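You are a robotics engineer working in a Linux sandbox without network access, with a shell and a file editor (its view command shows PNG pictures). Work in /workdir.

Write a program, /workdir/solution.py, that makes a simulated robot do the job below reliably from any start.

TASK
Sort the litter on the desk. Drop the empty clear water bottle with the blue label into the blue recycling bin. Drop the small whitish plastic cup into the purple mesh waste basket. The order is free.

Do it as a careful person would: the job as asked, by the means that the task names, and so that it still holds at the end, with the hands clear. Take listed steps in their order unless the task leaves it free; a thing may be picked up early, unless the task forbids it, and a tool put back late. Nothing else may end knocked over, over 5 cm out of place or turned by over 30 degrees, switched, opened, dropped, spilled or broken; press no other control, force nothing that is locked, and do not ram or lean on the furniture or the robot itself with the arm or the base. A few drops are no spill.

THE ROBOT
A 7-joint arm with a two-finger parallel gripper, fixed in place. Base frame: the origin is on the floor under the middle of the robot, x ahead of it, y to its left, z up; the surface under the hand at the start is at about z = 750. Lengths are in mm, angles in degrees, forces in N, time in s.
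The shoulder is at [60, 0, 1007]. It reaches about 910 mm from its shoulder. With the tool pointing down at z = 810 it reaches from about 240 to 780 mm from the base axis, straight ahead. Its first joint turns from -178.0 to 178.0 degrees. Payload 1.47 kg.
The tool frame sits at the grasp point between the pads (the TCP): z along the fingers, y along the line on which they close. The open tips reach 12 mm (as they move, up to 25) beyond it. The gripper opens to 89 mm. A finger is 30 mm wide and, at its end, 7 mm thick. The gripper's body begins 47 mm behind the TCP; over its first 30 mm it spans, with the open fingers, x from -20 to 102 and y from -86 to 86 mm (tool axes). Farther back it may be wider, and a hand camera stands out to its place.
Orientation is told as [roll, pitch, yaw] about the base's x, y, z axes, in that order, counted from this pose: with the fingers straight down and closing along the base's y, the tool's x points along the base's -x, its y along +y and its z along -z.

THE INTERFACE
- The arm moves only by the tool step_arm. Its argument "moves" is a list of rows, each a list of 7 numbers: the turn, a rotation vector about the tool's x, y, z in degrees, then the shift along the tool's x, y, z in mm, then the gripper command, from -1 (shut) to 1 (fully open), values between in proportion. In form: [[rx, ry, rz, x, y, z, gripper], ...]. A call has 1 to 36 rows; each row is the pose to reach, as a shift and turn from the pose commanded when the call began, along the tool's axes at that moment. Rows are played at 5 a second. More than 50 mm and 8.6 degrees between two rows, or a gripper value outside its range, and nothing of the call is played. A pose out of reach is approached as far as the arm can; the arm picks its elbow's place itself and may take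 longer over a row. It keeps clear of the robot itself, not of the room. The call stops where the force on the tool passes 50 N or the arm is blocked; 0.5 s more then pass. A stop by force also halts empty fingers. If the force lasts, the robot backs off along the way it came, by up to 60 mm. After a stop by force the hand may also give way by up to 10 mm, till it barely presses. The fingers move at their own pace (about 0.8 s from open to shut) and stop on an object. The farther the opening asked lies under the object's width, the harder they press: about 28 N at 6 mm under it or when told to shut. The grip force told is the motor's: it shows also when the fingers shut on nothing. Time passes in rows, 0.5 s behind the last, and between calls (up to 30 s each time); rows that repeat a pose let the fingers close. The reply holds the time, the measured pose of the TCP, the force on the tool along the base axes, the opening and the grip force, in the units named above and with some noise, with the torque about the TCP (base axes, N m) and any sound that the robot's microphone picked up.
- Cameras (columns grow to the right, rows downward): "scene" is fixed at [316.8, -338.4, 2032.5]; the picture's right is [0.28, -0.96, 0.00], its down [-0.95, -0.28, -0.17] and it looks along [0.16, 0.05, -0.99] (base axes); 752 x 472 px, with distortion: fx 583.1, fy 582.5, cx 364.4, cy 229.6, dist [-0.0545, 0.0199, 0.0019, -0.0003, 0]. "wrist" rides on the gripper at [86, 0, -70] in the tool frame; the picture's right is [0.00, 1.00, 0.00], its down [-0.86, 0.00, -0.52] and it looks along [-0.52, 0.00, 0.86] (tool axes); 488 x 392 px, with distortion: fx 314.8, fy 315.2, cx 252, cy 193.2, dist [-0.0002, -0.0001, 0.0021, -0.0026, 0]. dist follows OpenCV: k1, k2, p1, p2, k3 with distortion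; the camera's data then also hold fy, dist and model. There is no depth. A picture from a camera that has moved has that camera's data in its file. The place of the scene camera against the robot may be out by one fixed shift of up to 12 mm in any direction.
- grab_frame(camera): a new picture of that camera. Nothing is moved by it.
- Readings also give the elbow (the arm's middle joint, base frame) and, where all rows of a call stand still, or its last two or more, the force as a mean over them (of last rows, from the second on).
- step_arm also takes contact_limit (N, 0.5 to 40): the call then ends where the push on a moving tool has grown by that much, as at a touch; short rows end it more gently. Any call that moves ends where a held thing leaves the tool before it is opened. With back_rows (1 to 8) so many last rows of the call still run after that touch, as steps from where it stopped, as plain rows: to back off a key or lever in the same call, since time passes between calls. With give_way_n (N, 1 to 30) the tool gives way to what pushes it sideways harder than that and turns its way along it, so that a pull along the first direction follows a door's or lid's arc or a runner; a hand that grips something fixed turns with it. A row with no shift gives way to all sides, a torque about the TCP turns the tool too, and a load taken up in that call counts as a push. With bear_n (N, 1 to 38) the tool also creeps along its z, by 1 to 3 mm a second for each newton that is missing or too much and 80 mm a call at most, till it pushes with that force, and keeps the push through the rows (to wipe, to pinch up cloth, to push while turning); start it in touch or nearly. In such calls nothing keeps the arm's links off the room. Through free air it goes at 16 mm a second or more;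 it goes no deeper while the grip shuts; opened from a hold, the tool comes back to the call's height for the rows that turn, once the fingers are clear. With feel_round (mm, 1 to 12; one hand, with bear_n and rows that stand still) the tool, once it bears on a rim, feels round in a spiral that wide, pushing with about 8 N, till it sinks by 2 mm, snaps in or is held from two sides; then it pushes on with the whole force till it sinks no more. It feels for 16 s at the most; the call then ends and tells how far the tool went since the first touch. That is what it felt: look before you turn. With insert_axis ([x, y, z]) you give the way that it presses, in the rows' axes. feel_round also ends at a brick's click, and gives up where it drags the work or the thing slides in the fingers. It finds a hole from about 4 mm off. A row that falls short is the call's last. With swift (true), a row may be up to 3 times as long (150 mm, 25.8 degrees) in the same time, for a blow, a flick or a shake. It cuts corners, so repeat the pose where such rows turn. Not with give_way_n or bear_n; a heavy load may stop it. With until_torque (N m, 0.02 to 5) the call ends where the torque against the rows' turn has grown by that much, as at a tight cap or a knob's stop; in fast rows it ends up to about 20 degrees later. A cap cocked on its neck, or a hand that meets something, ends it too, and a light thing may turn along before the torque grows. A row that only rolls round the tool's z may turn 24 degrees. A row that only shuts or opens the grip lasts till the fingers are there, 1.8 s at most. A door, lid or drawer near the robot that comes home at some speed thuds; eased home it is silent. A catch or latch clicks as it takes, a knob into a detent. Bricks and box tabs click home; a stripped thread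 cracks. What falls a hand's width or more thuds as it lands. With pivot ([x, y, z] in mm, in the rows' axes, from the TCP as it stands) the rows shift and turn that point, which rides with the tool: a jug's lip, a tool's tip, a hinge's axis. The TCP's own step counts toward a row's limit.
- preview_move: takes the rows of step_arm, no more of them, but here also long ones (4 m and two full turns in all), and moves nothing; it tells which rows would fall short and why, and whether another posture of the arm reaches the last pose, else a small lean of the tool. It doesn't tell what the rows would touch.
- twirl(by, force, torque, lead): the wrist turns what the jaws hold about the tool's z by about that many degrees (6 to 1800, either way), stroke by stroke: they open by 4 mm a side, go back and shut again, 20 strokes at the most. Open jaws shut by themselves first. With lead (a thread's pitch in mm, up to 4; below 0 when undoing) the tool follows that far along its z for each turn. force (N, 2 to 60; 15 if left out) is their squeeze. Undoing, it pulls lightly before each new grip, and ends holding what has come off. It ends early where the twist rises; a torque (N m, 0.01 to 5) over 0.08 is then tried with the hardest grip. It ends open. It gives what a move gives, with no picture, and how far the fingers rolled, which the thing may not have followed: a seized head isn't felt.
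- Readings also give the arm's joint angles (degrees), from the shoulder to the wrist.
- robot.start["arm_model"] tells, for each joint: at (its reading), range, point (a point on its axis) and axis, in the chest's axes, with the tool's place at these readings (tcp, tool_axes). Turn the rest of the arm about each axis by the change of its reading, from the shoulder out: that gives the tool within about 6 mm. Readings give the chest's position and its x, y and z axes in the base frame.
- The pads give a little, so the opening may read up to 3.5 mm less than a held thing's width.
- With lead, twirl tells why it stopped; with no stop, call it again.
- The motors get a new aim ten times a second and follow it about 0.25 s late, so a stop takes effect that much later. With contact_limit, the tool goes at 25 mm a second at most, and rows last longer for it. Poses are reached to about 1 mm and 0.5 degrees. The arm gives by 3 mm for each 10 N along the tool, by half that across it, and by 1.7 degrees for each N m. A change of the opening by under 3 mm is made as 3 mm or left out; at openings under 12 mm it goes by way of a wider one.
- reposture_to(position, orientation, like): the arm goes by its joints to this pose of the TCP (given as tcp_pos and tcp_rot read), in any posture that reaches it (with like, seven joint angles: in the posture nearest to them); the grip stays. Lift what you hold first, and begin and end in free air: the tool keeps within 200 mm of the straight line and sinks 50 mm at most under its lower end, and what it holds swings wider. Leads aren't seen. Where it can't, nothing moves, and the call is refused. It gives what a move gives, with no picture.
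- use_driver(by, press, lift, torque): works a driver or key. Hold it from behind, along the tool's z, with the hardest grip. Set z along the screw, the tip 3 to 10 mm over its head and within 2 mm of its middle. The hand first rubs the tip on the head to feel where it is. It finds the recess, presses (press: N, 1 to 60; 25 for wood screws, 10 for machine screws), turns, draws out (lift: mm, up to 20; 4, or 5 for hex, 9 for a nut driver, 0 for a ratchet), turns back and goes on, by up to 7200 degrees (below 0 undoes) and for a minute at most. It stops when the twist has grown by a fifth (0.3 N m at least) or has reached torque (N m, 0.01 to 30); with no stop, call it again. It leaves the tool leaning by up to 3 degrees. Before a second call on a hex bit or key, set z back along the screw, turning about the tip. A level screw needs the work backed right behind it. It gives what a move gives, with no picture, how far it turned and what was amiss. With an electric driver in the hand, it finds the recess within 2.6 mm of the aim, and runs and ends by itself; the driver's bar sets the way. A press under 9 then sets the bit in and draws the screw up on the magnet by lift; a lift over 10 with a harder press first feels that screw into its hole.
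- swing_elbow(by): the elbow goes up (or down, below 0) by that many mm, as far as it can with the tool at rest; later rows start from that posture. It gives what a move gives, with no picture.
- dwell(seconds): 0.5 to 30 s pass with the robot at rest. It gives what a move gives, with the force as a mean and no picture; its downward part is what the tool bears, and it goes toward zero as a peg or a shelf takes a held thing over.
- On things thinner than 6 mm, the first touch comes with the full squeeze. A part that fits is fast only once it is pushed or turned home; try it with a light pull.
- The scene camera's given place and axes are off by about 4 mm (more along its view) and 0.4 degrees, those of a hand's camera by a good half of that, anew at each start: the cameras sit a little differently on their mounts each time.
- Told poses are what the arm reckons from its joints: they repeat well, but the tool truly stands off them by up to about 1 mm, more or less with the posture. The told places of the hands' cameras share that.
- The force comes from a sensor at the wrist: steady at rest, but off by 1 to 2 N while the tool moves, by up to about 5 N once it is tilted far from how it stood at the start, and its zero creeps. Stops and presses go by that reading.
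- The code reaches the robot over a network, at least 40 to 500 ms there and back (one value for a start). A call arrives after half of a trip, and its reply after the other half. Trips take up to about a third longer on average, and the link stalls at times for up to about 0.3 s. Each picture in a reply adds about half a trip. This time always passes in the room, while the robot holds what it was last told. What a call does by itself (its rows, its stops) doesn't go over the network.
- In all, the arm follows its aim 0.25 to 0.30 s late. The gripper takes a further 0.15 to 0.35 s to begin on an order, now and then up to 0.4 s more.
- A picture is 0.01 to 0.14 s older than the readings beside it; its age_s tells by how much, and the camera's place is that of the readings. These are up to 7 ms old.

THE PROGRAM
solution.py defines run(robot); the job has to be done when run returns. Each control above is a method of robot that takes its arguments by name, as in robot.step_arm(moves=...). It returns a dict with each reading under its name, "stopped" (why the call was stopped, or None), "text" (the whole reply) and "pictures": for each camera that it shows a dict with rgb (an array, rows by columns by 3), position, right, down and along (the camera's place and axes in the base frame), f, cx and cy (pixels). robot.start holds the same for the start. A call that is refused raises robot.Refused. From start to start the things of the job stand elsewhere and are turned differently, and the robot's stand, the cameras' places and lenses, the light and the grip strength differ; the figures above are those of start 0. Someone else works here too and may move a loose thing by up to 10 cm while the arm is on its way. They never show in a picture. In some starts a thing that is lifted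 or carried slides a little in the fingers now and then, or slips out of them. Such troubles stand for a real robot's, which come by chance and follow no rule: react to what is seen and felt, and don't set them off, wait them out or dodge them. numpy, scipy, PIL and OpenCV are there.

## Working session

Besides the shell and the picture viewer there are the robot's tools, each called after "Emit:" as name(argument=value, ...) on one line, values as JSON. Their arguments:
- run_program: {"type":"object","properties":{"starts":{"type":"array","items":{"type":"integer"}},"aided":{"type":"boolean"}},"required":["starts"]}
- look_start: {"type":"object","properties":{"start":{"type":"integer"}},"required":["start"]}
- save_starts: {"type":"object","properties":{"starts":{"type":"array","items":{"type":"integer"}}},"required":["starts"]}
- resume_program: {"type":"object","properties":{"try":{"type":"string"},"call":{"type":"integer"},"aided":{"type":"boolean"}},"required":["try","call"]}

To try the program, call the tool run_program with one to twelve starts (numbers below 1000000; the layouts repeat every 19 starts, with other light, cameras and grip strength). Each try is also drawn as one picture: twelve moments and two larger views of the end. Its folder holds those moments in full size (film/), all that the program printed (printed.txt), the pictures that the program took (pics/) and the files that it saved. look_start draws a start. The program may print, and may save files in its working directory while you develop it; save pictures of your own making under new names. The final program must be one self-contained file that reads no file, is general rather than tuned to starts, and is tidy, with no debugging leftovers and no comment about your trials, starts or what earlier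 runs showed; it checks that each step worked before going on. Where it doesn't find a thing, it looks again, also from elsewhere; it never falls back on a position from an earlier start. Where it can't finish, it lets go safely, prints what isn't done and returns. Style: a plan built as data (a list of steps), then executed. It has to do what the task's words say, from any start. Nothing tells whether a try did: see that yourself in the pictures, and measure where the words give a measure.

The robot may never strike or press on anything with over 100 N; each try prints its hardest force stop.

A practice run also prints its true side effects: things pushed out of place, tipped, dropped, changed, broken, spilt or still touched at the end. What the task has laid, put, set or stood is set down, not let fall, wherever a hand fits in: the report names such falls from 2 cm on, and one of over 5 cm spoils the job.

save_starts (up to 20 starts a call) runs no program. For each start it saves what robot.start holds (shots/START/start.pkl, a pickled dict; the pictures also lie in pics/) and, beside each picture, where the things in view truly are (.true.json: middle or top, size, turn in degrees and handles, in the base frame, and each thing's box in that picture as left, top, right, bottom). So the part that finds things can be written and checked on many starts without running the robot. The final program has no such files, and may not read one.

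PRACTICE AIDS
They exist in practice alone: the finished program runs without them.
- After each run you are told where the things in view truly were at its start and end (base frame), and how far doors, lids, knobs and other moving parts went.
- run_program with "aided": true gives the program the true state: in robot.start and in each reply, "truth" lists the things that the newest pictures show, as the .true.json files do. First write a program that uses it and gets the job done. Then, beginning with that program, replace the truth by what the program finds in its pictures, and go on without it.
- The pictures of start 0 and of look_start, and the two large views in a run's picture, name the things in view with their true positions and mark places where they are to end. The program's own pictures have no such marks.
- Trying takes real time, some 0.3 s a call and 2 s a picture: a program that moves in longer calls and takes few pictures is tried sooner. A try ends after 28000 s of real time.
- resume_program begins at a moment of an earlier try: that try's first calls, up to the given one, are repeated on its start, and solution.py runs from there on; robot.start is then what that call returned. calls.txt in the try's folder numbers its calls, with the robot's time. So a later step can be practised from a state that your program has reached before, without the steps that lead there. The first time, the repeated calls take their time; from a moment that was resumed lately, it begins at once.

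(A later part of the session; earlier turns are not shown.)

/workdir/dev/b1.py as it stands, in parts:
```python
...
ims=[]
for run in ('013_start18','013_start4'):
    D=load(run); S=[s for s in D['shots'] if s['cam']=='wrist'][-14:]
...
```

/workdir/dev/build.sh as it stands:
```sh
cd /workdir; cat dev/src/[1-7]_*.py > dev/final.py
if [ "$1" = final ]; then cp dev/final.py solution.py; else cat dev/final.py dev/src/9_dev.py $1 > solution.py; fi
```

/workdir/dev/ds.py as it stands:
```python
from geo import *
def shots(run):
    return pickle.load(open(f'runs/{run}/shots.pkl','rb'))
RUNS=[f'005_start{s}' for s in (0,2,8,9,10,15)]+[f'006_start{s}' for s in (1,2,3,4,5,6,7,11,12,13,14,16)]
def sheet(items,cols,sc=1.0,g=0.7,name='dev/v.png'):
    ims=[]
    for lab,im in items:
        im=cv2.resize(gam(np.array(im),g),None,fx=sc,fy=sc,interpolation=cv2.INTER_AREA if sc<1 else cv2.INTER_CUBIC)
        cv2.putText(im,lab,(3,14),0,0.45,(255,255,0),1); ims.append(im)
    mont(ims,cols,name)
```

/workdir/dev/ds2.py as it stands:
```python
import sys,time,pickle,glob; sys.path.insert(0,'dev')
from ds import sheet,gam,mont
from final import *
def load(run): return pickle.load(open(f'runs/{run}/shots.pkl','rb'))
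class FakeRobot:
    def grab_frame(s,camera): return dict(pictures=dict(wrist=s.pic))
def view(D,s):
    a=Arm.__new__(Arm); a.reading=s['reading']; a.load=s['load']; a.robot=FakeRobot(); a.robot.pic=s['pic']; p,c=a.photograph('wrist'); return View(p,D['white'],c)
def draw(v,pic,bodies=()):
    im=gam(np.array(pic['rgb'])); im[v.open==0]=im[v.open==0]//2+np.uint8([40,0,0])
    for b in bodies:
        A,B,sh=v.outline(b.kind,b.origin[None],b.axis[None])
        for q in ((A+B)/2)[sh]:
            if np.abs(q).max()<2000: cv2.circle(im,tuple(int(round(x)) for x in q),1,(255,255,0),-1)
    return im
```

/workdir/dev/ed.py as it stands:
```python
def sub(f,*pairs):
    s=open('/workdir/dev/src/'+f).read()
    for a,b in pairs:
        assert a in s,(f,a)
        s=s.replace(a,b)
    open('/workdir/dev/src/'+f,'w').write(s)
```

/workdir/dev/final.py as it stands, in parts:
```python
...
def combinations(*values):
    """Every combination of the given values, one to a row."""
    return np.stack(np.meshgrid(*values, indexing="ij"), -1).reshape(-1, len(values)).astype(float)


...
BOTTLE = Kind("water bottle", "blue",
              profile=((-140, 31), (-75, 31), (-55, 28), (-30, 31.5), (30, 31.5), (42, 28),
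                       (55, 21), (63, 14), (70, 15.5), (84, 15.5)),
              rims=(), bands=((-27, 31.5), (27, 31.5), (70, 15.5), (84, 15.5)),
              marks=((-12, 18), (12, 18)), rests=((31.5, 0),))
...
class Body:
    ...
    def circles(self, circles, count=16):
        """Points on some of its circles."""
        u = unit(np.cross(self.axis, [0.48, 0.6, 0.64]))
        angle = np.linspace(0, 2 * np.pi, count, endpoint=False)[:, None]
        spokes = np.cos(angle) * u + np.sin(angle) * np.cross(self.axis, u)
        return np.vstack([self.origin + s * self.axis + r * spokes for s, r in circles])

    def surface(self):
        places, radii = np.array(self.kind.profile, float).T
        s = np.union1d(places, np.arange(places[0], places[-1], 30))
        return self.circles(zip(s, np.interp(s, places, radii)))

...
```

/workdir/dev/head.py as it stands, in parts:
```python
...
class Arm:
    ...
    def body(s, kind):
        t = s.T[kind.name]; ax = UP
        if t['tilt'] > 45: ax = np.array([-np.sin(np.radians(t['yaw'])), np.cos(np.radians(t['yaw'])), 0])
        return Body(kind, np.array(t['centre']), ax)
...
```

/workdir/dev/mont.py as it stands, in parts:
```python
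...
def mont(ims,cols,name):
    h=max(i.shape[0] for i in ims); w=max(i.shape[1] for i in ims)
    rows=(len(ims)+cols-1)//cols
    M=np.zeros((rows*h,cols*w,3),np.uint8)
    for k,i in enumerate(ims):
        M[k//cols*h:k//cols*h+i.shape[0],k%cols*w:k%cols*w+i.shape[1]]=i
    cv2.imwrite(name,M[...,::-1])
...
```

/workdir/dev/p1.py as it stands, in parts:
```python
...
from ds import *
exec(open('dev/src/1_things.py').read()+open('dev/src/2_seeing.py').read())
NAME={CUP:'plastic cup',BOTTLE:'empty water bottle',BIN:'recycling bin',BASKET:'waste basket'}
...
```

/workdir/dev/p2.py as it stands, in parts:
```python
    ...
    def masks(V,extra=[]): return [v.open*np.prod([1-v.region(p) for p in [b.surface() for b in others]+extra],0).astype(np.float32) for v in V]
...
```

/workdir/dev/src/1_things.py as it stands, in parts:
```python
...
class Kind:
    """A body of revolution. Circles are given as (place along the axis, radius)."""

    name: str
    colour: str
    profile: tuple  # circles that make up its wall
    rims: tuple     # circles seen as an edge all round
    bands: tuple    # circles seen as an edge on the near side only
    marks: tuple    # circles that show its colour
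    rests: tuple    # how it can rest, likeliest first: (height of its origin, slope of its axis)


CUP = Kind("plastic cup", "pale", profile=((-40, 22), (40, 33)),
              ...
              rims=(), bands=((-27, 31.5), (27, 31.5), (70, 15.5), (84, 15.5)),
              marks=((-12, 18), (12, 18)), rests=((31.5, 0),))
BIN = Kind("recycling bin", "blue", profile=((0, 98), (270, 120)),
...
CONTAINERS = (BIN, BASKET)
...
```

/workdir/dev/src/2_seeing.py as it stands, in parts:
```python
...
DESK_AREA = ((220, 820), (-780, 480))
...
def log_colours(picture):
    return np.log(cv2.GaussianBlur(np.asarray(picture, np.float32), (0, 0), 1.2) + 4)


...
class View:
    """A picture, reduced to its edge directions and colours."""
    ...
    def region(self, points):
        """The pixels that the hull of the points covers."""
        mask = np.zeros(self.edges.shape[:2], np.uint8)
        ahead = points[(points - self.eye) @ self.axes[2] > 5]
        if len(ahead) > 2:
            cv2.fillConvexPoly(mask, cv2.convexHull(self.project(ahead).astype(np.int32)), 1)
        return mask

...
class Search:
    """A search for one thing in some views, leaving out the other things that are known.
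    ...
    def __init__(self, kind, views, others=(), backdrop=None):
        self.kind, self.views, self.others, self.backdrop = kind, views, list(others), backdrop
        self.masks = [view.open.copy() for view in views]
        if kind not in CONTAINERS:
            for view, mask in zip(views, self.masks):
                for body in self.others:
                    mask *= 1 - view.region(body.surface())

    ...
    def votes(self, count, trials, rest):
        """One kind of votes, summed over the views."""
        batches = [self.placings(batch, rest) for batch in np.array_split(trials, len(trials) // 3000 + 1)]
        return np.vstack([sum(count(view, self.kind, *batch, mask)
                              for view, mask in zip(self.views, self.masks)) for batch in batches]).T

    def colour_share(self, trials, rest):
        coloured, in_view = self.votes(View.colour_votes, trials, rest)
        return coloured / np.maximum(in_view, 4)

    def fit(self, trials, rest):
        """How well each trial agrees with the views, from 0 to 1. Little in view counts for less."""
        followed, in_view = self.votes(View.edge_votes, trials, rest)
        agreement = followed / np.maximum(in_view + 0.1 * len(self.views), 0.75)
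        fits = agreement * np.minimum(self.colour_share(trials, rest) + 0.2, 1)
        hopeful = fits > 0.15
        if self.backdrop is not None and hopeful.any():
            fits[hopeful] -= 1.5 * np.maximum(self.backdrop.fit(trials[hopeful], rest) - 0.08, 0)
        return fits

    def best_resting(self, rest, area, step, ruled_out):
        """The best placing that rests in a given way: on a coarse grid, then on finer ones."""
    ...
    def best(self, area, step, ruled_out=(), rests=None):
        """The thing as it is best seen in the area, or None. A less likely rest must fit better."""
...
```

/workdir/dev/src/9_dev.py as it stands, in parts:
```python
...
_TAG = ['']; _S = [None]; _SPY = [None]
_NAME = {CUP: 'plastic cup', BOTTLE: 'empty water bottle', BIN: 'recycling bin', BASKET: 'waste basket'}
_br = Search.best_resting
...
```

View /workdir/dev/v.png

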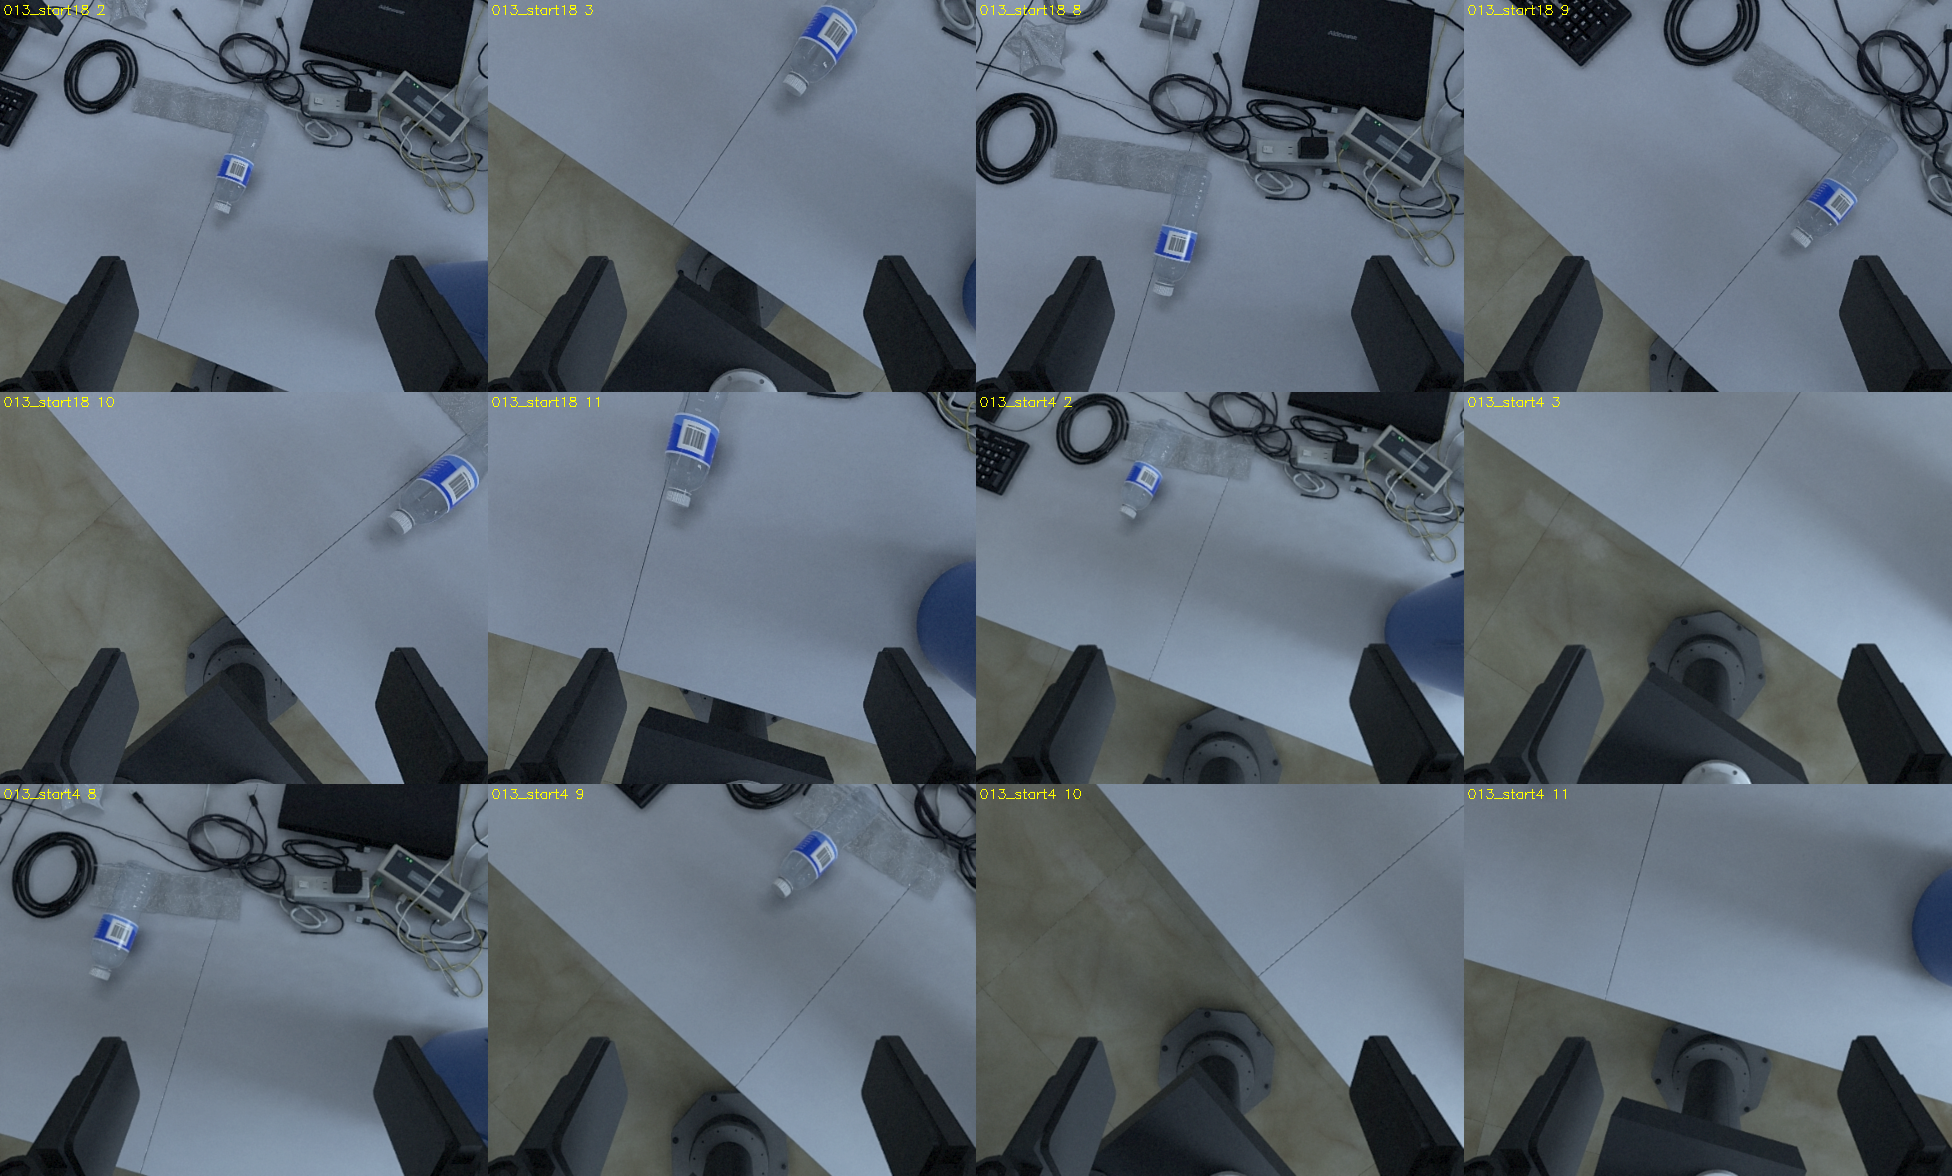

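```bash
cd /workdir; cat > dev/b2.py <<'E'
from ds2 import *
from dataclasses import replace
def bot(t):
    h=np.radians(t['yaw']-90); a=np.array([np.cos(h),np.sin(h),0]); o=np.array(t['centre'],float)+30*a; o[2]=781.5; return o,np.degrees(h)
M={'old':((-12,18),(12,18)),'a':((-16,28),(0,28),(16,28)),'b':((-20,26),(-7,26),(7,26),(20,26)),'c':((-20,20),(0,29),(20,20))}
for run in ('013_start18','013_start4','013_start1','013_start17','012_start2','012_start5'):
    D=load(run); seen={}
    for s in D['shots']:
        if s['cam']!='wrist' or s['load'] is not None: continue
        t=s['T'].get('empty water bottle')
        if not t or t['centre'][2]>790 or abs(t['tilt']-90)>6: continue
        key=(tuple(int(x//8) for x in t['centre'][:2]),s['tag']); 
        if len(seen.setdefault(key,[]))<(14 if run in('013_start18','013_start4') else 6): seen[key].append((s,t))
    for key,L in seen.items():
        V=[view(D,s) for s,t in L]; o,h=bot(L[0][1]); out=[]
        if key[1]!='find': V=V[:1]
        for n,m in M.items():
            S=Search(replace(BOTTLE,marks=m),V); tr=combinations(*[np.arange(-9,10,3)]*2,[-3,0,3])+[o[0],o[1],h]
            f,iv=S.votes(View.edge_votes,tr,(31.5,0)); ag=f/np.maximum(iv+.1*len(V),.75); k=ag.argmax()
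            out.append('%s %.2f'%(n,S.colour_share(tr[k:k+1],(31.5,0))[0]))
        print(run,key[1],len(V),o.round()[:2],'agree %.2f'%ag[k],*out)
E
python3 dev/b2.py
```

```text
013_start18 find 14 [640. 168.] agree 0.26 old 0.05 a 0.05 b 0.06 c 0.06
013_start18 approach 1 [640. 168.] agree 0.05 old 0.00 a 0.00 b 0.00 c 0.00
013_start18 grasp 1 [640. 168.] agree 0.00 old 0.00 a 0.00 b 0.00 c 0.00
013_start18 confirm 1 [640. 168.] agree 0.00 old 0.00 a 0.00 b 0.00 c 0.00
013_start18 find 14 [609. 242.] agree 0.48 old 0.22 a 0.46 b 0.38 c 0.30
013_start4 find 14 [740. 168.] agree 0.26 old 0.06 a 0.07 b 0.08 c 0.09
013_start4 approach 1 [740. 168.] agree 0.00 old 0.00 a 0.00 b 0.00 c 0.00
013_start4 grasp 1 [740. 168.] agree 0.00 old 0.00 a 0.00 b 0.00 c 0.00
013_start4 confirm 1 [740. 168.] agree 0.00 old 0.00 a 0.00 b 0.00 c 0.00
013_start4 find 6 [681. 218.] agree 0.46 old 0.40 a 0.41 b 0.41 c 0.30
013_start4 approach 1 [681. 218.] agree 0.50 old 0.99 a 0.67 b 0.71 c 0.80
013_start4 grasp 1 [681. 218.] agree 0.57 old 0.50 a 0.42 b 0.34 c 0.39
013_start4 find 14 [731. 439.] agree 0.29 old 0.16 a 0.47 b 0.31 c 0.26
013_start1 find 6 [690. 218.] agree 0.28 old 0.11 a 0.15 b 0.14 c 0.23
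013_start1 approach 1 [690. 218.] agree 0.31 old 0.08 a 0.11 b 0.17 c 0.17
013_start1 grasp 1 [690. 218.] agree 0.00 old 0.00 a 0.00 b 0.00 c 0.00
013_start1 confirm 1 [690. 218.] agree 0.00 old 0.00 a 0.00 b 0.00 c 0.00
013_start1 find 6 [652. 261.] agree 0.45 old 0.32 a 0.34 b 0.29 c 0.27
013_start1 approach 1 [652. 261.] agree 0.51 old 0.67 a 0.67 b 0.67 c 0.67
013_start1 grasp 1 [652. 261.] agree 0.63 old 0.44 a 0.39 b 0.46 c 0.28
013_start1 find 6 [673. 276.] agree 0.46 old 0.57 a 0.51 b 0.43 c 0.42
013_start1 approach 1 [673. 276.] agree 0.56 old 1.00 a 0.67 b 0.67 c 0.81
013_start1 grasp 1 [673. 276.] agree 0.64 old 0.52 a 0.42 b 0.62 c 0.39
013_start17 find 6 [740. 168.] agree 0.26 old 0.10 a 0.10 b 0.17 c 0.20
013_start17 approach 1 [740. 168.] agree 0.00 old 0.00 a 0.00 b 0.00 c 0.00
013_start17 grasp 1 [740. 168.] agree 0.00 old 0.00 a 0.00 b 0.00 c 0.00
013_start17 confirm 1 [740. 168.] agree 0.00 old 0.00 a 0.00 b 0.00 c 0.00
013_start17 find 6 [ 771. -107.] agree 0.24 old 0.22 a 0.20 b 0.22 c 0.28
013_start17 approach 1 [ 771. -107.] agree 0.27 old 0.00 a 0.00 b 0.00 c 0.00
013_start17 grasp 1 [ 771. -107.] agree 0.40 old 0.00 a 0.00 b 0.00 c 0.00
013_start17 find 6 [ 807. -182.] agree 0.13 old 0.44 a 0.45 b 0.44 c 0.47
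013_start17 approach 1 [ 807. -182.] agree 0.20 old 0.00 a 0.00 b 0.00 c 0.00
013_start17 grasp 1 [ 807. -182.] agree 0.36 old 0.00 a 0.00 b 0.00 c 0.00
012_start2 find 6 [640. 218.] agree 0.29 old 0.53 a 0.54 b 0.56 c 0.55
012_start2 approach 1 [640. 218.] agree 0.39 old 0.08 a 0.11 b 0.17 c 0.17
012_start2 grasp 1 [640. 218.] agree 0.03 old 0.00 a 0.00 b 0.00 c 0.00
012_start2 confirm 1 [640. 218.] agree 0.00 old 0.00 a 0.00 b 0.00 c 0.00
012_start5 find 6 [690. 168.] agree 0.33 old 0.09 a 0.13 b 0.14 c 0.22
012_start5 approach 1 [690. 168.] agree 0.00 old 0.00 a 0.00 b 0.00 c 0.00
012_start5 grasp 1 [690. 168.] agree 0.00 old 0.00 a 0.00 b 0.00 c 0.00
012_start5 confirm 1 [690. 168.] agree 0.00 old 0.00 a 0.00 b 0.00 c 0.00
```

```bash
cd /workdir; cat > dev/b2.py <<'E'
from ds2 import *
from dataclasses import replace
def bot(t,f):
    h=np.radians(t['yaw']-90+f); a=np.array([np.cos(h),np.sin(h),0]); o=np.array(t['centre'],float)+30*a; o[2]=781.5; return o,np.degrees(h)
M={'old':((-12,18),(12,18)),'a':((-16,28),(0,28),(16,28)),'b':((-16,24),(0,24),(16,24)),'c':((-14,28),(14,28),(0,12))}
for run in ('013_start18','013_start4','013_start1','013_start17','012_start2','012_start5'):
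    D=load(run); seen={}
    for s in D['shots']:
        if s['cam']!='wrist' or s['load'] is not None or s['tag']=='confirm': continue
        t=s['T'].get('empty water bottle')
        if not t or t['centre'][2]>790 or abs(t['tilt']-90)>6: continue
        key=(tuple(int(x//8) for x in t['centre'][:2]),s['tag']); seen.setdefault(key,[]).append((s,t))
    for key,L in seen.items():
        L=L[:6] if key[1]=='find' else L[-1:]
        V=[view(D,s) for s,t in L]; out=[]
        tr=np.vstack([combinations(*[np.arange(-12,13,3)]*2,[-6,-3,0,3,6])+[o[0],o[1],h] for o,h in (bot(L[0][1],0),bot(L[0][1],180))])
        S=Search(BOTTLE,V); f,iv=S.votes(View.edge_votes,tr,(31.5,0)); ag=f/np.maximum(iv+.1*len(V),.75); k=ag.argmax()
        for n,m in M.items():
            S=Search(replace(BOTTLE,marks=m),V)
            out.append('%s %.2f'%(n,S.colour_share(tr[k:k+1],(31.5,0))[0]))
        print(run,key[1],len(V),tr[k].round(),'agree %.2f'%ag[k],*out)
E
python3 dev/b2.py
```

```text
013_start18 find 6 [583. 167. 179.] agree 0.47 old 0.82 a 0.78 b 0.70 c 0.86
013_start18 approach 1 [583. 167. 179.] agree 0.53 old 0.83 a 0.90 b 0.70 c 0.94
013_start18 grasp 1 [577. 170. 179.] agree 0.59 old 0.50 a 0.49 b 0.47 c 0.56
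013_start18 find 6 [ 612.  239. -179.] agree 0.47 old 0.27 a 0.46 b 0.32 c 0.36
013_start4 find 6 [680. 170. 179.] agree 0.43 old 0.67 a 0.67 b 0.60 c 0.75
013_start4 approach 1 [683. 170. 179.] agree 0.49 old 0.85 a 0.90 b 0.89 c 0.88
013_start4 grasp 1 [680. 167. 179.] agree 0.54 old 0.50 a 0.43 b 0.44 c 0.56
013_start4 find 6 [ 684.  218. -180.] agree 0.46 old 0.40 a 0.41 b 0.45 c 0.51
013_start4 approach 1 [ 684.  218. -180.] agree 0.52 old 0.97 a 0.67 b 0.67 c 0.78
013_start4 grasp 1 [ 675.  215. -180.] agree 0.54 old 0.75 a 0.37 b 0.59 c 0.50
013_start4 find 6 [ 737.  442. -182.] agree 0.23 old 0.28 a 0.29 b 0.28 c 0.17
013_start1 find 6 [633. 220. 179.] agree 0.43 old 0.76 a 0.79 b 0.78 c 0.84
013_start1 approach 1 [633. 220. 179.] agree 0.58 old 0.89 a 0.70 b 0.67 c 0.78
013_start1 grasp 1 [630. 217. 182.] agree 0.55 old 0.59 a 0.55 b 0.61 c 0.50
013_start1 find 6 [ 655.  261. -177.] agree 0.45 old 0.32 a 0.34 b 0.36 c 0.34
013_start1 approach 1 [ 655.  258. -177.] agree 0.51 old 0.67 a 0.67 b 0.67 c 0.68
013_start1 grasp 1 [ 652.  261. -177.] agree 0.60 old 0.53 a 0.38 b 0.43 c 0.36
013_start1 find 6 [ 676.  276. -168.] agree 0.46 old 0.57 a 0.51 b 0.53 c 0.59
013_start1 approach 1 [ 676.  276. -168.] agree 0.55 old 1.00 a 0.67 b 0.67 c 0.78
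013_start1 grasp 1 [ 673.  276. -168.] agree 0.63 old 0.51 a 0.45 b 0.59 c 0.41
013_start17 find 6 [683. 170. 179.] agree 0.45 old 0.69 a 0.77 b 0.71 c 0.79
013_start17 approach 1 [683. 170. 179.] agree 0.55 old 0.93 a 0.90 b 0.78 c 0.96
013_start17 grasp 1 [686. 170. 179.] agree 0.54 old 0.42 a 0.42 b 0.44 c 0.56
013_start17 find 6 [ 714. -109.  182.] agree 0.43 old 0.51 a 0.41 b 0.40 c 0.49
013_start17 approach 1 [ 714. -109.  182.] agree 0.46 old 0.57 a 0.56 b 0.34 c 0.69
013_start17 grasp 1 [ 714. -109.  182.] agree 0.60 old 0.33 a 0.39 b 0.33 c 0.41
013_start17 find 6 [ 747. -181.  176.] agree 0.18 old 0.74 a 0.80 b 0.75 c 0.86
013_start17 approach 1 [ 804. -179.   -7.] agree 0.21 old 0.00 a 0.00 b 0.00 c 0.00
013_start17 grasp 1 [ 747. -178.  176.] agree 0.41 old 0.42 a 0.44 b 0.39 c 0.44
012_start2 find 6 [580. 220. 179.] agree 0.40 old 0.93 a 0.90 b 0.89 c 0.92
012_start2 approach 1 [580. 220. 179.] agree 0.61 old 1.00 a 1.00 b 1.00 c 1.00
012_start2 grasp 1 [580. 220. 179.] agree 0.70 old 0.75 a 0.72 b 0.67 c 0.67
012_start5 find 6 [630. 170. 182.] agree 0.50 old 0.81 a 0.80 b 0.78 c 0.83
012_start5 approach 1 [633. 170. 179.] agree 0.55 old 0.83 a 1.00 b 1.00 c 1.00
012_start5 grasp 1 [633. 167. 182.] agree 0.59 old 0.58 a 0.51 b 0.56 c 0.52
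```

```bash
cd /workdir; for s in 4 17; do echo == $s; grep -B12 -A2 "slipped out" runs/013_start$s/log.txt | grep -v "see " | cut -c1-230; done; echo; grep -n "recycling bin 90" runs/013_start17/log.txt | awk '{print $1,$5,$6,$8,$9,$10}' | tr '\n' ';' | cut -c1-2500
```

```text
== 4
    choose take the plastic cup 16 max room 93
    CHOSE take the plastic cup room 84 cost 9
58 step 102.7 [457, -12, 831] J [-1, -1, -1, 143, 0, 38, -72] F [-0.5, -0.2, -0.4] w 85.6 f 0.1
59 step 105.6 [457, -12, 777] J [-1, 8, -1, 144, 1, 28, -72] F [-0.9, -0.2, 0.0] w 85.6 f 0.1
60 step 106.9 [457, -12, 777] J [0, 8, -1, 144, 0, 28, -71] F [-0.3, 0.1, -0.3] w 63.6 f 0.0
61 step 108.4 [457, -12, 777] J [0, 8, -1, 144, 0, 28, -71] F [-0.7, 0.2, -0.4] w 60.4 f 0.1
62 step 109.8 [457, -12, 777] J [0, 8, -1, 144, 0, 28, -71] F [-0.5, -0.2, -0.1] w 58.0 f 1.3
63 step 111.9 [458, -12, 778] J [0, 8, -1, 144, 0, 28, -71] F [-0.4, -1.1, 1.7] w 56.4 f 4.2
== lift
64 step 113.4 [457, -12, 829] J [0, 0, -1, 143, 0, 38, -71] F [-0.7, -0.1, -0.4] w 56.4 f 4.8
65 step 114.9 [480, 61, 908] J [4, -4, 4, 132, 0, 53, -71] F [-0.7, 0.1, -0.4] w 54.0 f 0.1 heard: thud
SETBACK lift it slipped out of the fingers ([458.0, -2.0, 798.0], 179.0, 113)
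== back_off
66 step 116.4 [480, 61, 908] J [4, -4, 4, 132, 0, 53, -71] F [-0.6, -0.4, -0.3] w 86.0 f 0.1
== 17
    choose take the plastic cup 16 max room 84
    CHOSE take the plastic cup room 64 cost 4
58 step 98.5 [473, 100, 831] J [14, 4, -1, 137, 0, 39, -87] F [-0.8, 0.3, -0.3] w 85.6 f 0.0
59 step 101.2 [471, 100, 777] J [14, 12, -1, 139, 0, 30, -87] F [-0.1, 0.3, -0.2] w 85.6 f 0.1
60 step 102.5 [471, 100, 777] J [14, 12, -1, 139, 0, 30, -87] F [-0.1, 0.3, -0.2] w 63.6 f 0.1
61 step 103.8 [471, 100, 777] J [14, 12, -1, 139, 0, 30, -87] F [-0.1, 0.2, -0.3] w 60.4 f 0.0
62 step 105.2 [471, 100, 777] J [14, 12, -1, 139, 0, 30, -87] F [0.0, 0.3, -0.2] w 58.0 f 0.5
63 step 107.3 [471, 100, 778] J [14, 12, -1, 139, 0, 30, -87] F [-0.5, 0.6, 1.1] w 53.6 f 15.8
== lift
64 step 108.2 [472, 100, 804] J [14, 8, 0, 138, 0, 34, -87] F [-0.3, 0.2, -0.1] w 57.6 f 1.7 stopped in row 3: the held thing left the tool; the commanded pose is now the measured one
65 dwel 109.8 [472, 100, 804] J [14, 8, 0, 138, 0, 34, -87] F [-0.6, 0.3, -0.4] w 55.2 f 0.0
SETBACK lift it slipped out of the fingers ([470.0, 111.0, 778.0], 1.0, 83)
== back_off
66 step 111.2 [472, 100, 804] J [14, 8, 0, 138, 0, 34, -87] F [-0.5, 0.3, -0.4] w 86.0 f 0.0

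9: 90 6 0.69 ([610.0, -313.0],;13: 90 1 0.87 ([606.0, -319.0],;20: 90 1 0.87 ([606.0, -319.0],;54: 90 6 0.68 ([611.0, -314.0],;59: 90 1 0.87 ([606.0, -320.0],;68: 90 1 0.87 ([605.0, -321.0],;101: 90 6 0.69 ([609.0, -312.0],;106: 90 1 0.87 ([605.0, -321.0],;115: 90 1 0.87 ([605.0, -321.0],;152: 90 6 0.69 ([610.0, -313.0],;157: 90 1 0.87 ([606.0, -320.0],;166: 90 1 0.87 ([605.0, -320.0],;202: 90 6 0.68 ([610.0, -313.0],;208: 90 1 0.87 ([606.0, -321.0],;217: 90 1 0.87 ([605.0, -320.0],;239: 90 1 0.87 ([606.0, -319.0],;247: 90 1 0.88 ([604.0, -320.0],;266: 90 6 0.69 ([609.0, -312.0],;269: 90 1 0.87 ([606.0, -320.0],;276: 90 1 0.87 ([605.0, -321.0],;310: 90 6 0.67 ([611.0, -314.0],;313: 90 1 0.87 ([606.0, -319.0],;320: 90 1 0.87 ([605.0, -320.0],;354: 90 6 0.69 ([609.0, -313.0],;357: 90 1 0.87 ([606.0, -319.0],;364: 90 1 0.85 ([604.0, -322.0],;384: 90 1 0.84 ([533.0, -277.0],;391: 90 1 0.85 ([529.0, -270.0],;
```

```bash
cd /workdir; sed -n 358,410p runs/013_start17/log.txt | cut -c1-200
```

```text
    see waste basket 90 1 fit 0.75 ([584.0, -638.0], 0) err [-3.0, -11.0] tilt 0 0.1s
== approach
266 step 457.2 [363, -211, 1150] J [-34, -40, 0, 130, -1, 65, 1] F [-0.1, 0.5, -0.2] w 88.8 f 0.1
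267 repo 459.2 [711, -168, 1130] J [-15, 17, 0, 81, 0, 53, 0] F [-0.3, 0.7, -0.4] w 88.8 f 0.1
    see water bottle 0 1 fit 0.43 ([750.0, -177.0], -178) err [3.0, 1.0] tilt 93 0.5s
    see water bottle 0 1 fit 0.42 ([750.0, -178.0], -178) err [3.0, 0.0] tilt 93 0.5s
    see recycling bin 90 1 fit 0.85 ([604.0, -322.0], 0) err [-6.0, -11.0] tilt 0 0.1s
    see waste basket 90 1 fit 0.74 ([585.0, -638.0], 0) err [-2.0, -11.0] tilt 0 0.0s
    choose take the water bottle 69 max room 15
    CHOSE take the water bottle room 15 cost 12
271 repo 462.5 [761, -158, 1130] J [12, 39, -35, 52, 2, 69, -10] F [-1.0, 0.4, 0.1] w 88.8 f 0.1
272 step 464.7 [762, -156, 838] J [6, 62, -27, 50, 4, 67, -10] F [-0.6, 1.5, 0.9] w 88.8 f 0.1
    way [[761.0, -158.0, 1130.0, 26.0, -19.0, 15.0], [761.0, -158.0, 835.0, 5.0, -19.0, 15.0], [762.0, -176.0, 786.0, 6.0, -19.0, 17.0]]
== grasp
    see water bottle 0 1 fit 0.59 ([742.0, -177.0], 180) err [-5.0, -0.0] tilt 93 0.6s
    see water bottle 0 1 fit 0.62 ([742.0, -178.0], 180) err [-5.0, -1.0] tilt 93 0.7s
    choose take the water bottle 23 max room 13
    CHOSE take the water bottle room 13 cost 21
275 step 468.6 [753, -161, 833] J [6, 60, -27, 54, 4, 66, -9] F [-0.3, 0.4, 0.0] w 86.0 f 0.0
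276 step 471.2 [754, -175, 786] J [6, 65, -28, 55, 7, 60, -10] F [-0.7, 0.8, 0.3] w 86.0 f 0.1
277 step 472.4 [754, -175, 786] J [6, 65, -28, 55, 7, 60, -10] F [-0.5, 0.7, 0.0] w 64.8 f 0.1
278 step 473.4 [754, -175, 786] J [6, 65, -28, 55, 7, 60, -10] F [-0.5, 0.8, 0.4] w 59.6 f 10.2
== lift
279 step 474.9 [754, -158, 834] J [7, 61, -29, 54, 6, 66, -10] F [-0.2, 0.2, -0.7] w 59.6 f 9.9
280 step 477.5 [759, -157, 1129] J [11, 38, -33, 53, 0, 68, -9] F [-0.6, 0.5, -0.9] w 59.6 f 10.2
== carry
    see recycling bin 90 1 fit 0.84 ([533.0, -277.0], 0) err [-1.0, -13.0] tilt 0 0.1s
    see waste basket 90 1 fit 0.76 ([585.0, -638.0], 0) err [-2.0, -11.0] tilt 0 0.0s
    choose reach into the recycling bin 180 max room 55
    CHOSE reach into the recycling bin room 40 cost 6
282 step 480.1 [759, -158, 1158] J [11, 37, -33, 51, -1, 68, -9] F [-0.7, 0.6, -0.4] w 59.6 f 10.3
283 step 483.9 [520, -257, 1160] J [9, -28, -38, 134, -58, 12, 43] F [-0.8, 0.3, -0.9] w 59.6 f 10.6
== release
    see recycling bin 90 1 fit 0.85 ([529.0, -270.0], 0) err [-5.0, -6.0] tilt 0 0.1s
    see waste basket 90 1 fit 0.74 ([584.0, -638.0], 0) err [-3.0, -11.0] tilt 0 0.0s
    choose reach into the recycling bin 180 max room 55
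    CHOSE reach into the recycling bin room 40 cost 6
285 step 485.8 [519, -256, 1158] J [8, -28, -37, 134, -58, 12, 45] F [-0.5, 0.0, -0.8] w 59.6 f 10.2
286 step 488.2 [519, -257, 1114] J [0, -22, -35, 138, -67, 4, 54] F [-0.3, 0.4, -0.8] w 59.6 f 10.3
287 step 489.6 [519, -257, 1115] J [0, -22, -34, 138, -67, 4, 54] F [-0.4, 0.2, -0.5] w 88.8 f 0.2 heard: thud
288 step 490.8 [519, -256, 1158] J [7, -28, -37, 134, -57, 12, 44] F [-1.2, 0.1, -0.2] w 88.8 f 0.1
== confirm
289 step 491.6 [519, -257, 1158] J [7, -28, -37, 134, -57, 12, 44] F [-0.9, 0.3, -0.5] w 88.8 f 0.0
290 repo 493.7 [502, -250, 1170] J [-29, -16, -1, 112, 0, 54, 0] F [-0.7, 0.4, -0.2] w 88.8 f 0.1
== swing_to
292 repo 496.1 [440, -1, 1280] J [0, -28, 0, 100, 0, 83, 0] F [-0.5, 0.6, 0.4] w 88.8 f 0.0
```

```bash
cd /workdir; python3 - <<'E'
import pickle
D=pickle.load(open('runs/013_start17/shots.pkl','rb'))
for s in D['shots'][-10:]:
    t=s['T']['recycling bin']; print(s['n'],s['cam'],s['tag'],t['centre'],t['yaw'],t['tilt'])
E
ls runs/013_start17 runs/013_start17/film; cat runs/013_start17/printed.txt | tail -30 | cut -c1-200
```

```text
264 wrist find [610.0, -311.0, 885.0] -4.0 0
265 scene find [610.0, -311.0, 885.0] -4.0 0
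268 wrist approach [610.0, -311.0, 885.0] -4.0 0
269 wrist approach [610.0, -311.0, 885.0] -4.0 0
270 scene approach [610.0, -311.0, 885.0] -4.0 0
273 wrist grasp [534.0, -264.0, 885.0] -4.0 0
274 wrist grasp [534.0, -264.0, 885.0] -4.0 0
281 scene carry [534.0, -264.0, 885.0] -4.0 0
284 scene release [534.0, -264.0, 885.0] -4.0 0
291 wrist confirm [534.0, -264.0, 885.0] -4.0 0
runs/013_start17:
calls.txt
film
film.png
log.txt
pics
printed.txt
shots.pkl
solution.py

runs/013_start17/film:
00_0s.png
01_32s.png
02_49s.png
03_95s.png
04_122s.png
05_185s.png
06_240s.png
07_318s.png
08_363s.png
09_438s.png
10_461s.png
11_496s.png
lift (plastic cup): injected
lift (plastic cup): it slipped out of the fingers
lift (plastic cup): injected
lift (plastic cup): injected
lift (water bottle): injected
lift (water bottle): injected
Done: dropped the plastic cup into the waste basket.
Done: dropped the water bottle into the recycling bin.
```

```bash
cd /workdir; python3 - <<'E'
import sys; sys.path.insert(0,'dev')
from ed import sub
sub('1_things.py',
("""    rests: tuple    # how it can rest, likeliest first: (height of its origin, slope of its axis)
""","""    rests: tuple    # how it can rest, likeliest first: (height of its origin, slope of its axis)
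    coloured: float = 1.0  # the share of its marks that show the colour however it is turned
"""),
("marks=((-12, 18), (12, 18)), rests=((31.5, 0),))","marks=((-16, 28), (0, 28), (16, 28)), rests=((31.5, 0),), coloured=0.45)"))
sub('2_seeing.py',
("return coloured / np.maximum(in_view, 4)","return coloured / np.maximum(in_view, 4) / self.kind.coloured"),
("np.maximum(in_view + 0.1 * len(self.views), 0.75)","np.maximum(in_view + 0.1 * min(len(self.views), 6), 0.75)"))
E
sh dev/build.sh
cat > dev/b3.py <<'E'
from ds2 import *
from multiprocessing import Pool
import os
def job(run):
    D=load(run); out=[]; L=[]; groups=[]
    for s in D['shots']:
        if s['tag']=='find' and s.get('cam','wrist')=='wrist': L.append(s)
        elif L: groups.append(L); L=[]
    if L: groups.append(L[:14])
    last=None
    for L in groups:
        t=L[-1]['T']['empty water bottle']
        if t['centre']==last: continue
        last=t['centre']
        for n in (6,14):
            if len(L)<n: continue
            V=[view(D,s) for s in L[:n]]; B=[]
            for k in CONTAINERS: B.append(Search(k,V,B).best(DESK_AREA,4.0))
            t0=time.process_time(); f,b=Search(BOTTLE,V,B).best_resting(BOTTLE.rests[0],DESK_AREA,4.0,()); dt=time.process_time()-t0
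            f2,b2=Search(BOTTLE,V,B+[b]).best_resting(BOTTLE.rests[0],DESK_AREA,4.0,())
            out.append('%s %d fit %.2f err %.0f (%.1fs) | false %.2f %s'%(run,n,f,np.linalg.norm((b.origin-30*b.axis-t['centre'])[:2]),dt,f2,b2 and b2.origin[:2].round()))
    return '\n'.join(out)
runs=sorted(os.path.basename(os.path.dirname(p)) for p in glob.glob('runs/01[123]_*/shots.pkl'))
with Pool(4) as p:
    for r in p.imap(job,runs): print(r)
E
nproc; OMP_NUM_THREADS=1 python3 dev/b3.py
```

```text
2
011_start16 6 fit 0.38 err 2 (1.2s) | false 0.15 [ 639. -136.]
011_start2 6 fit 0.49 err 3 (1.1s) | false 0.29 [747.  16.]
011_start8 6 fit 0.46 err 1 (1.2s) | false 0.00 None
011_start9 6 fit 0.47 err 5 (1.2s) | false 0.00 None
012_start11 6 fit 0.46 err 1 (1.2s) | false 0.00 None
012_start12 6 fit 0.47 err 4 (1.1s) | false 0.22 [ 603. -122.]
012_start14 6 fit 0.44 err 3 (1.3s) | false 0.26 [773. -48.]
012_start15 6 fit 0.49 err 1 (1.1s) | false 0.19 [ 304. -583.]
012_start2 6 fit 0.49 err 2 (1.1s) | false 0.29 [747.  34.]
012_start5 6 fit 0.50 err 1 (1.2s) | false 0.00 None
013_start1 6 fit 0.45 err 4 (1.1s) | false 0.00 None
013_start1 6 fit 0.44 err 8 (0.9s) | false 0.00 None
013_start1 14 fit 0.52 err 3 (2.1s) | false 0.00 None
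013_start1 6 fit 0.46 err 4 (1.0s) | false 0.00 None
013_start17 6 fit 0.45 err 2 (1.2s) | false 0.00 None
013_start17 6 fit 0.43 err 3 (1.0s) | false 0.00 None
013_start17 6 fit 0.35 err 3 (1.1s) | false 0.00 None
013_start18 6 fit 0.48 err 5 (1.3s) | false 0.30 [ 623. -319.]
013_start18 6 fit 0.48 err 5 (0.9s) | false 0.30 [ 627. -314.]
013_start18 14 fit 0.53 err 5 (1.6s) | false 0.00 None
013_start4 6 fit 0.45 err 2 (1.1s) | false 0.00 None
013_start4 6 fit 0.46 err 3 (0.9s) | false 0.00 None
013_start4 6 fit 0.23 err 6 (0.7s) | false 0.00 None
013_start4 14 fit 0.36 err 3 (1.8s) | false 0.00 None
```

```bash
cd /workdir; cat > dev/b4.py <<'E'
from ds2 import *
ims=[]
for run in ('012_start2','012_start14','013_start18'):
    D=load(run); L=[s for s in D['shots'] if s['tag']=='find' and s['cam']=='wrist'][:6]
    V=[view(D,s) for s in L]; B=[]
    for k in CONTAINERS: B.append(Search(k,V,B).best(DESK_AREA,4.0))
    f,b=Search(BOTTLE,V,B).best_resting(BOTTLE.rests[0],DESK_AREA,4.0,())
    S=Search(BOTTLE,V,B+[b]); f2,b2=S.best_resting(BOTTLE.rests[0],DESK_AREA,4.0,())
    tr=np.array([[*b2.origin[:2],np.degrees(np.arctan2(b2.axis[1],b2.axis[0]))]])
    print(run,f2,S.colour_share(tr,(31.5,0))*.45,S.votes(View.colour_votes,tr,(31.5,0)).T,S.votes(View.edge_votes,tr,(31.5,0)).T)
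    for i in (0,1,2):
        im=draw(V[i],L[i]['pic'],[b2]); im[V[i].colours['blue']&(S.masks[i]>0)]=(255,0,0); ims.append(im)
mont(ims,3,'dev/v.png')
E
python3 dev/b4.py
```

```text
012_start2 0.28851536 [0.36865234] [[1.4746094 3.9433594]] [[0.46538258 1.0130253 ]]
012_start14 0.2610937 [0.3957514] [[1.9648438 4.9648438]] [[0.24641268 0.34377095]]
013_start18 0.2966355 [0.5703125] [[2.28125 2.28125]] [[0.3109754 0.4483418]]
```

View /workdir/dev/v.png

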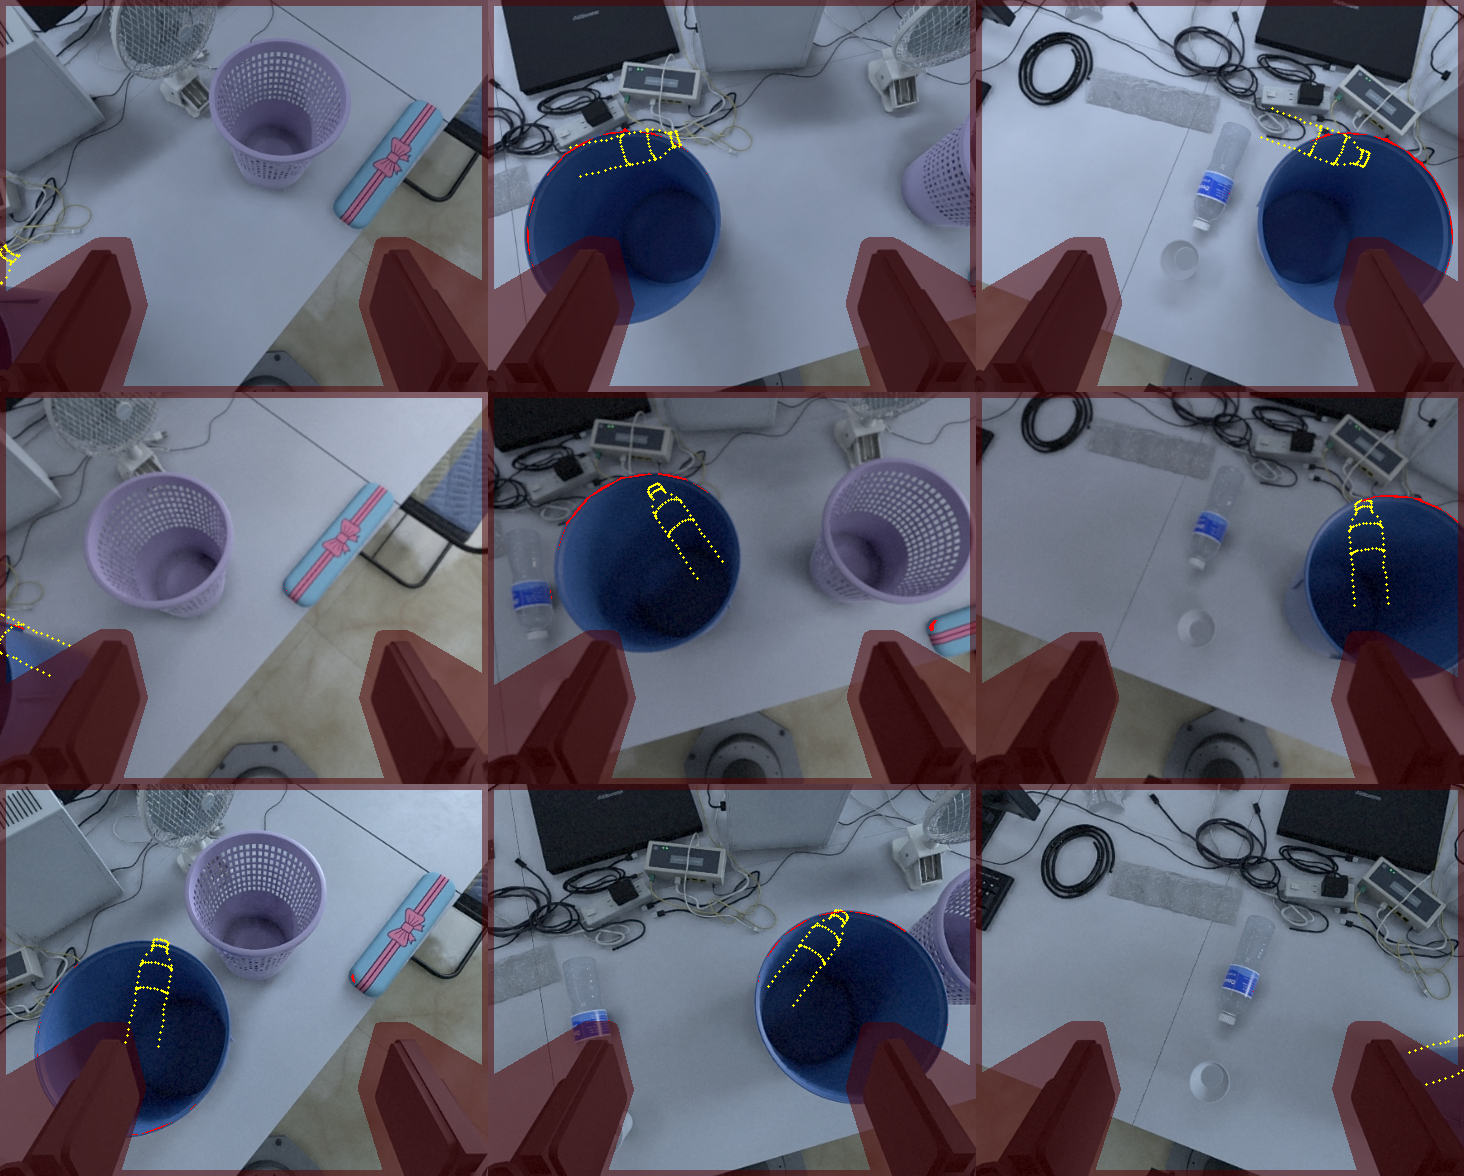

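```bash
cd /workdir; python3 - <<'E'
import sys; sys.path.insert(0,'dev')
from ed import sub
sub('2_seeing.py',
("mask *= 1 - view.region(body.surface())","mask *= 1 - cv2.dilate(view.region(body.surface()), np.ones((11, 11), np.uint8))"))
E
sh dev/build.sh; sed -i 's/Pool(4)/Pool(2)/' dev/b3.py; OMP_NUM_THREADS=1 python3 dev/b3.py
```

```text
011_start16 6 fit 0.38 err 2 (1.1s) | false 0.00 None
011_start2 6 fit 0.49 err 3 (1.0s) | false 0.00 None
011_start8 6 fit 0.46 err 1 (1.0s) | false 0.00 None
011_start9 6 fit 0.47 err 5 (1.1s) | false 0.00 None
012_start11 6 fit 0.46 err 1 (1.0s) | false 0.00 None
012_start12 6 fit 0.47 err 4 (0.9s) | false 0.00 None
012_start14 6 fit 0.44 err 3 (1.1s) | false 0.00 None
012_start15 6 fit 0.49 err 1 (1.0s) | false 0.19 [ 304. -583.]
012_start2 6 fit 0.50 err 2 (1.1s) | false 0.00 None
012_start5 6 fit 0.50 err 1 (1.0s) | false 0.00 None
013_start1 6 fit 0.45 err 4 (1.1s) | false 0.00 None
013_start1 6 fit 0.44 err 8 (0.8s) | false 0.00 None
013_start1 14 fit 0.52 err 3 (2.0s) | false 0.00 None
013_start1 6 fit 0.46 err 4 (0.9s) | false 0.00 None
013_start17 6 fit 0.45 err 2 (1.0s) | false 0.00 None
013_start17 6 fit 0.43 err 3 (0.9s) | false 0.00 None
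013_start17 6 fit 0.34 err 3 (1.2s) | false 0.00 None
013_start18 6 fit 0.48 err 5 (1.0s) | false 0.00 None
013_start18 6 fit 0.48 err 5 (0.7s) | false 0.00 None
013_start18 14 fit 0.53 err 5 (1.5s) | false 0.00 None
013_start4 6 fit 0.45 err 2 (1.1s) | false 0.00 None
013_start4 6 fit 0.46 err 3 (0.9s) | false 0.00 None
013_start4 6 fit 0.23 err 6 (0.8s) | false 0.00 None
013_start4 14 fit 0.36 err 3 (1.6s) | false 0.00 None
```

```bash
cd /workdir; cat > dev/b5.py <<'E'
from ds2 import *
import os
for run in sorted(os.path.basename(os.path.dirname(p)) for p in glob.glob('runs/01[0123]_*/shots.pkl')):
    D=load(run); L=[s for s in D['shots'] if s['tag']=='find' and s.get('cam','wrist')=='wrist'][:6]
    V=[view(D,s) for s in L]; B=[]
    for k in CONTAINERS: B.append(Search(k,V,B).best(DESK_AREA,4.0))
    b=Search(BOTTLE,V,B).best(DESK_AREA,4.0); S=Search(BOTTLE,V,B+[b])
    lab=[];oth=[];bn=[]
    for v,s,m in zip(V,L,S.masks):
        c=log_colours(s['pic']['rgb'])-D['white']; d=c[...,2]-c[...,0]
        lab.append(d[(v.region(b.circles([(-22,27),(22,27)]))*v.open)>0]); oth.append(cv2.erode(d,np.ones((3,3)))[(m>0)&(c[...,1]>-1.5)]); bn.append(d[(v.region(B[0].surface())*v.open)>0])
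    lab,oth,bn=map(np.concatenate,(lab,oth,bn))
    print(run,'label',np.percentile(lab,[20,35,50,80]).round(2),'other top',np.sort(oth)[[-2000,-300,-30]].round(2),'bin',np.percentile(bn,[5,20,50]).round(2))
E
python3 dev/b5.py
```

```text
Traceback (most recent call last):
  File "/workdir/dev/b5.py", line 4, in <module>
    D=load(run); L=[s for s in D['shots'] if s['tag']=='find' and s.get('cam','wrist')=='wrist'][:6]
                               ~^^^^^^^^^
TypeError: list indices must be integers or slices, not str
```

```bash
cd /workdir; sed -i 's/01\[0123\]/01[123]/' dev/b5.py; python3 dev/b5.py
```

```text
011_start16 label [0.64 0.95 1.11 1.45] other top [0.46 0.51 0.59] bin [0.5  0.83 1.16]
011_start2 label [0.91 1.14 1.21 1.38] other top [0.47 0.52 0.56] bin [0.41 0.73 1.19]
011_start8 label [0.41 0.9  1.07 1.5 ] other top [0.42 0.53 0.58] bin [0.37 0.57 1.13]
011_start9 label [0.09 0.35 0.9  1.34] other top [0.41 0.53 0.61] bin [0.43 0.61 0.97]
012_start11 label [0.29 0.93 1.1  1.5 ] other top [0.49 0.54 0.59] bin [0.33 0.69 1.18]
012_start12 label [0.49 0.8  0.98 1.44] other top [0.48 0.54 0.61] bin [0.54 0.93 1.22]
012_start14 label [0.14 0.74 1.08 1.4 ] other top [0.53 0.56 0.61] bin [0.35 0.73 1.07]
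012_start15 label [0.61 0.94 1.12 1.52] other top [0.51 0.57 0.62] bin [0.4  0.9  1.19]
012_start2 label [0.89 1.19 1.24 1.39] other top [0.48 0.52 0.56] bin [0.4  0.73 1.2 ]
012_start5 label [0.32 0.86 1.02 1.43] other top [0.39 0.49 0.53] bin [0.35 0.56 1.22]
013_start1 label [0.36 0.76 0.94 1.33] other top [0.49 0.53 0.59] bin [0.45 0.86 1.15]
013_start17 label [0.07 0.37 0.92 1.37] other top [0.42 0.53 0.58] bin [0.32 0.55 1.08]
013_start18 label [0.39 0.77 0.99 1.49] other top [0.38 0.52 0.54] bin [0.44 0.83 1.13]
013_start4 label [0.05 0.35 0.91 1.33] other top [0.41 0.51 0.59] bin [0.35 0.54 1.09]
```

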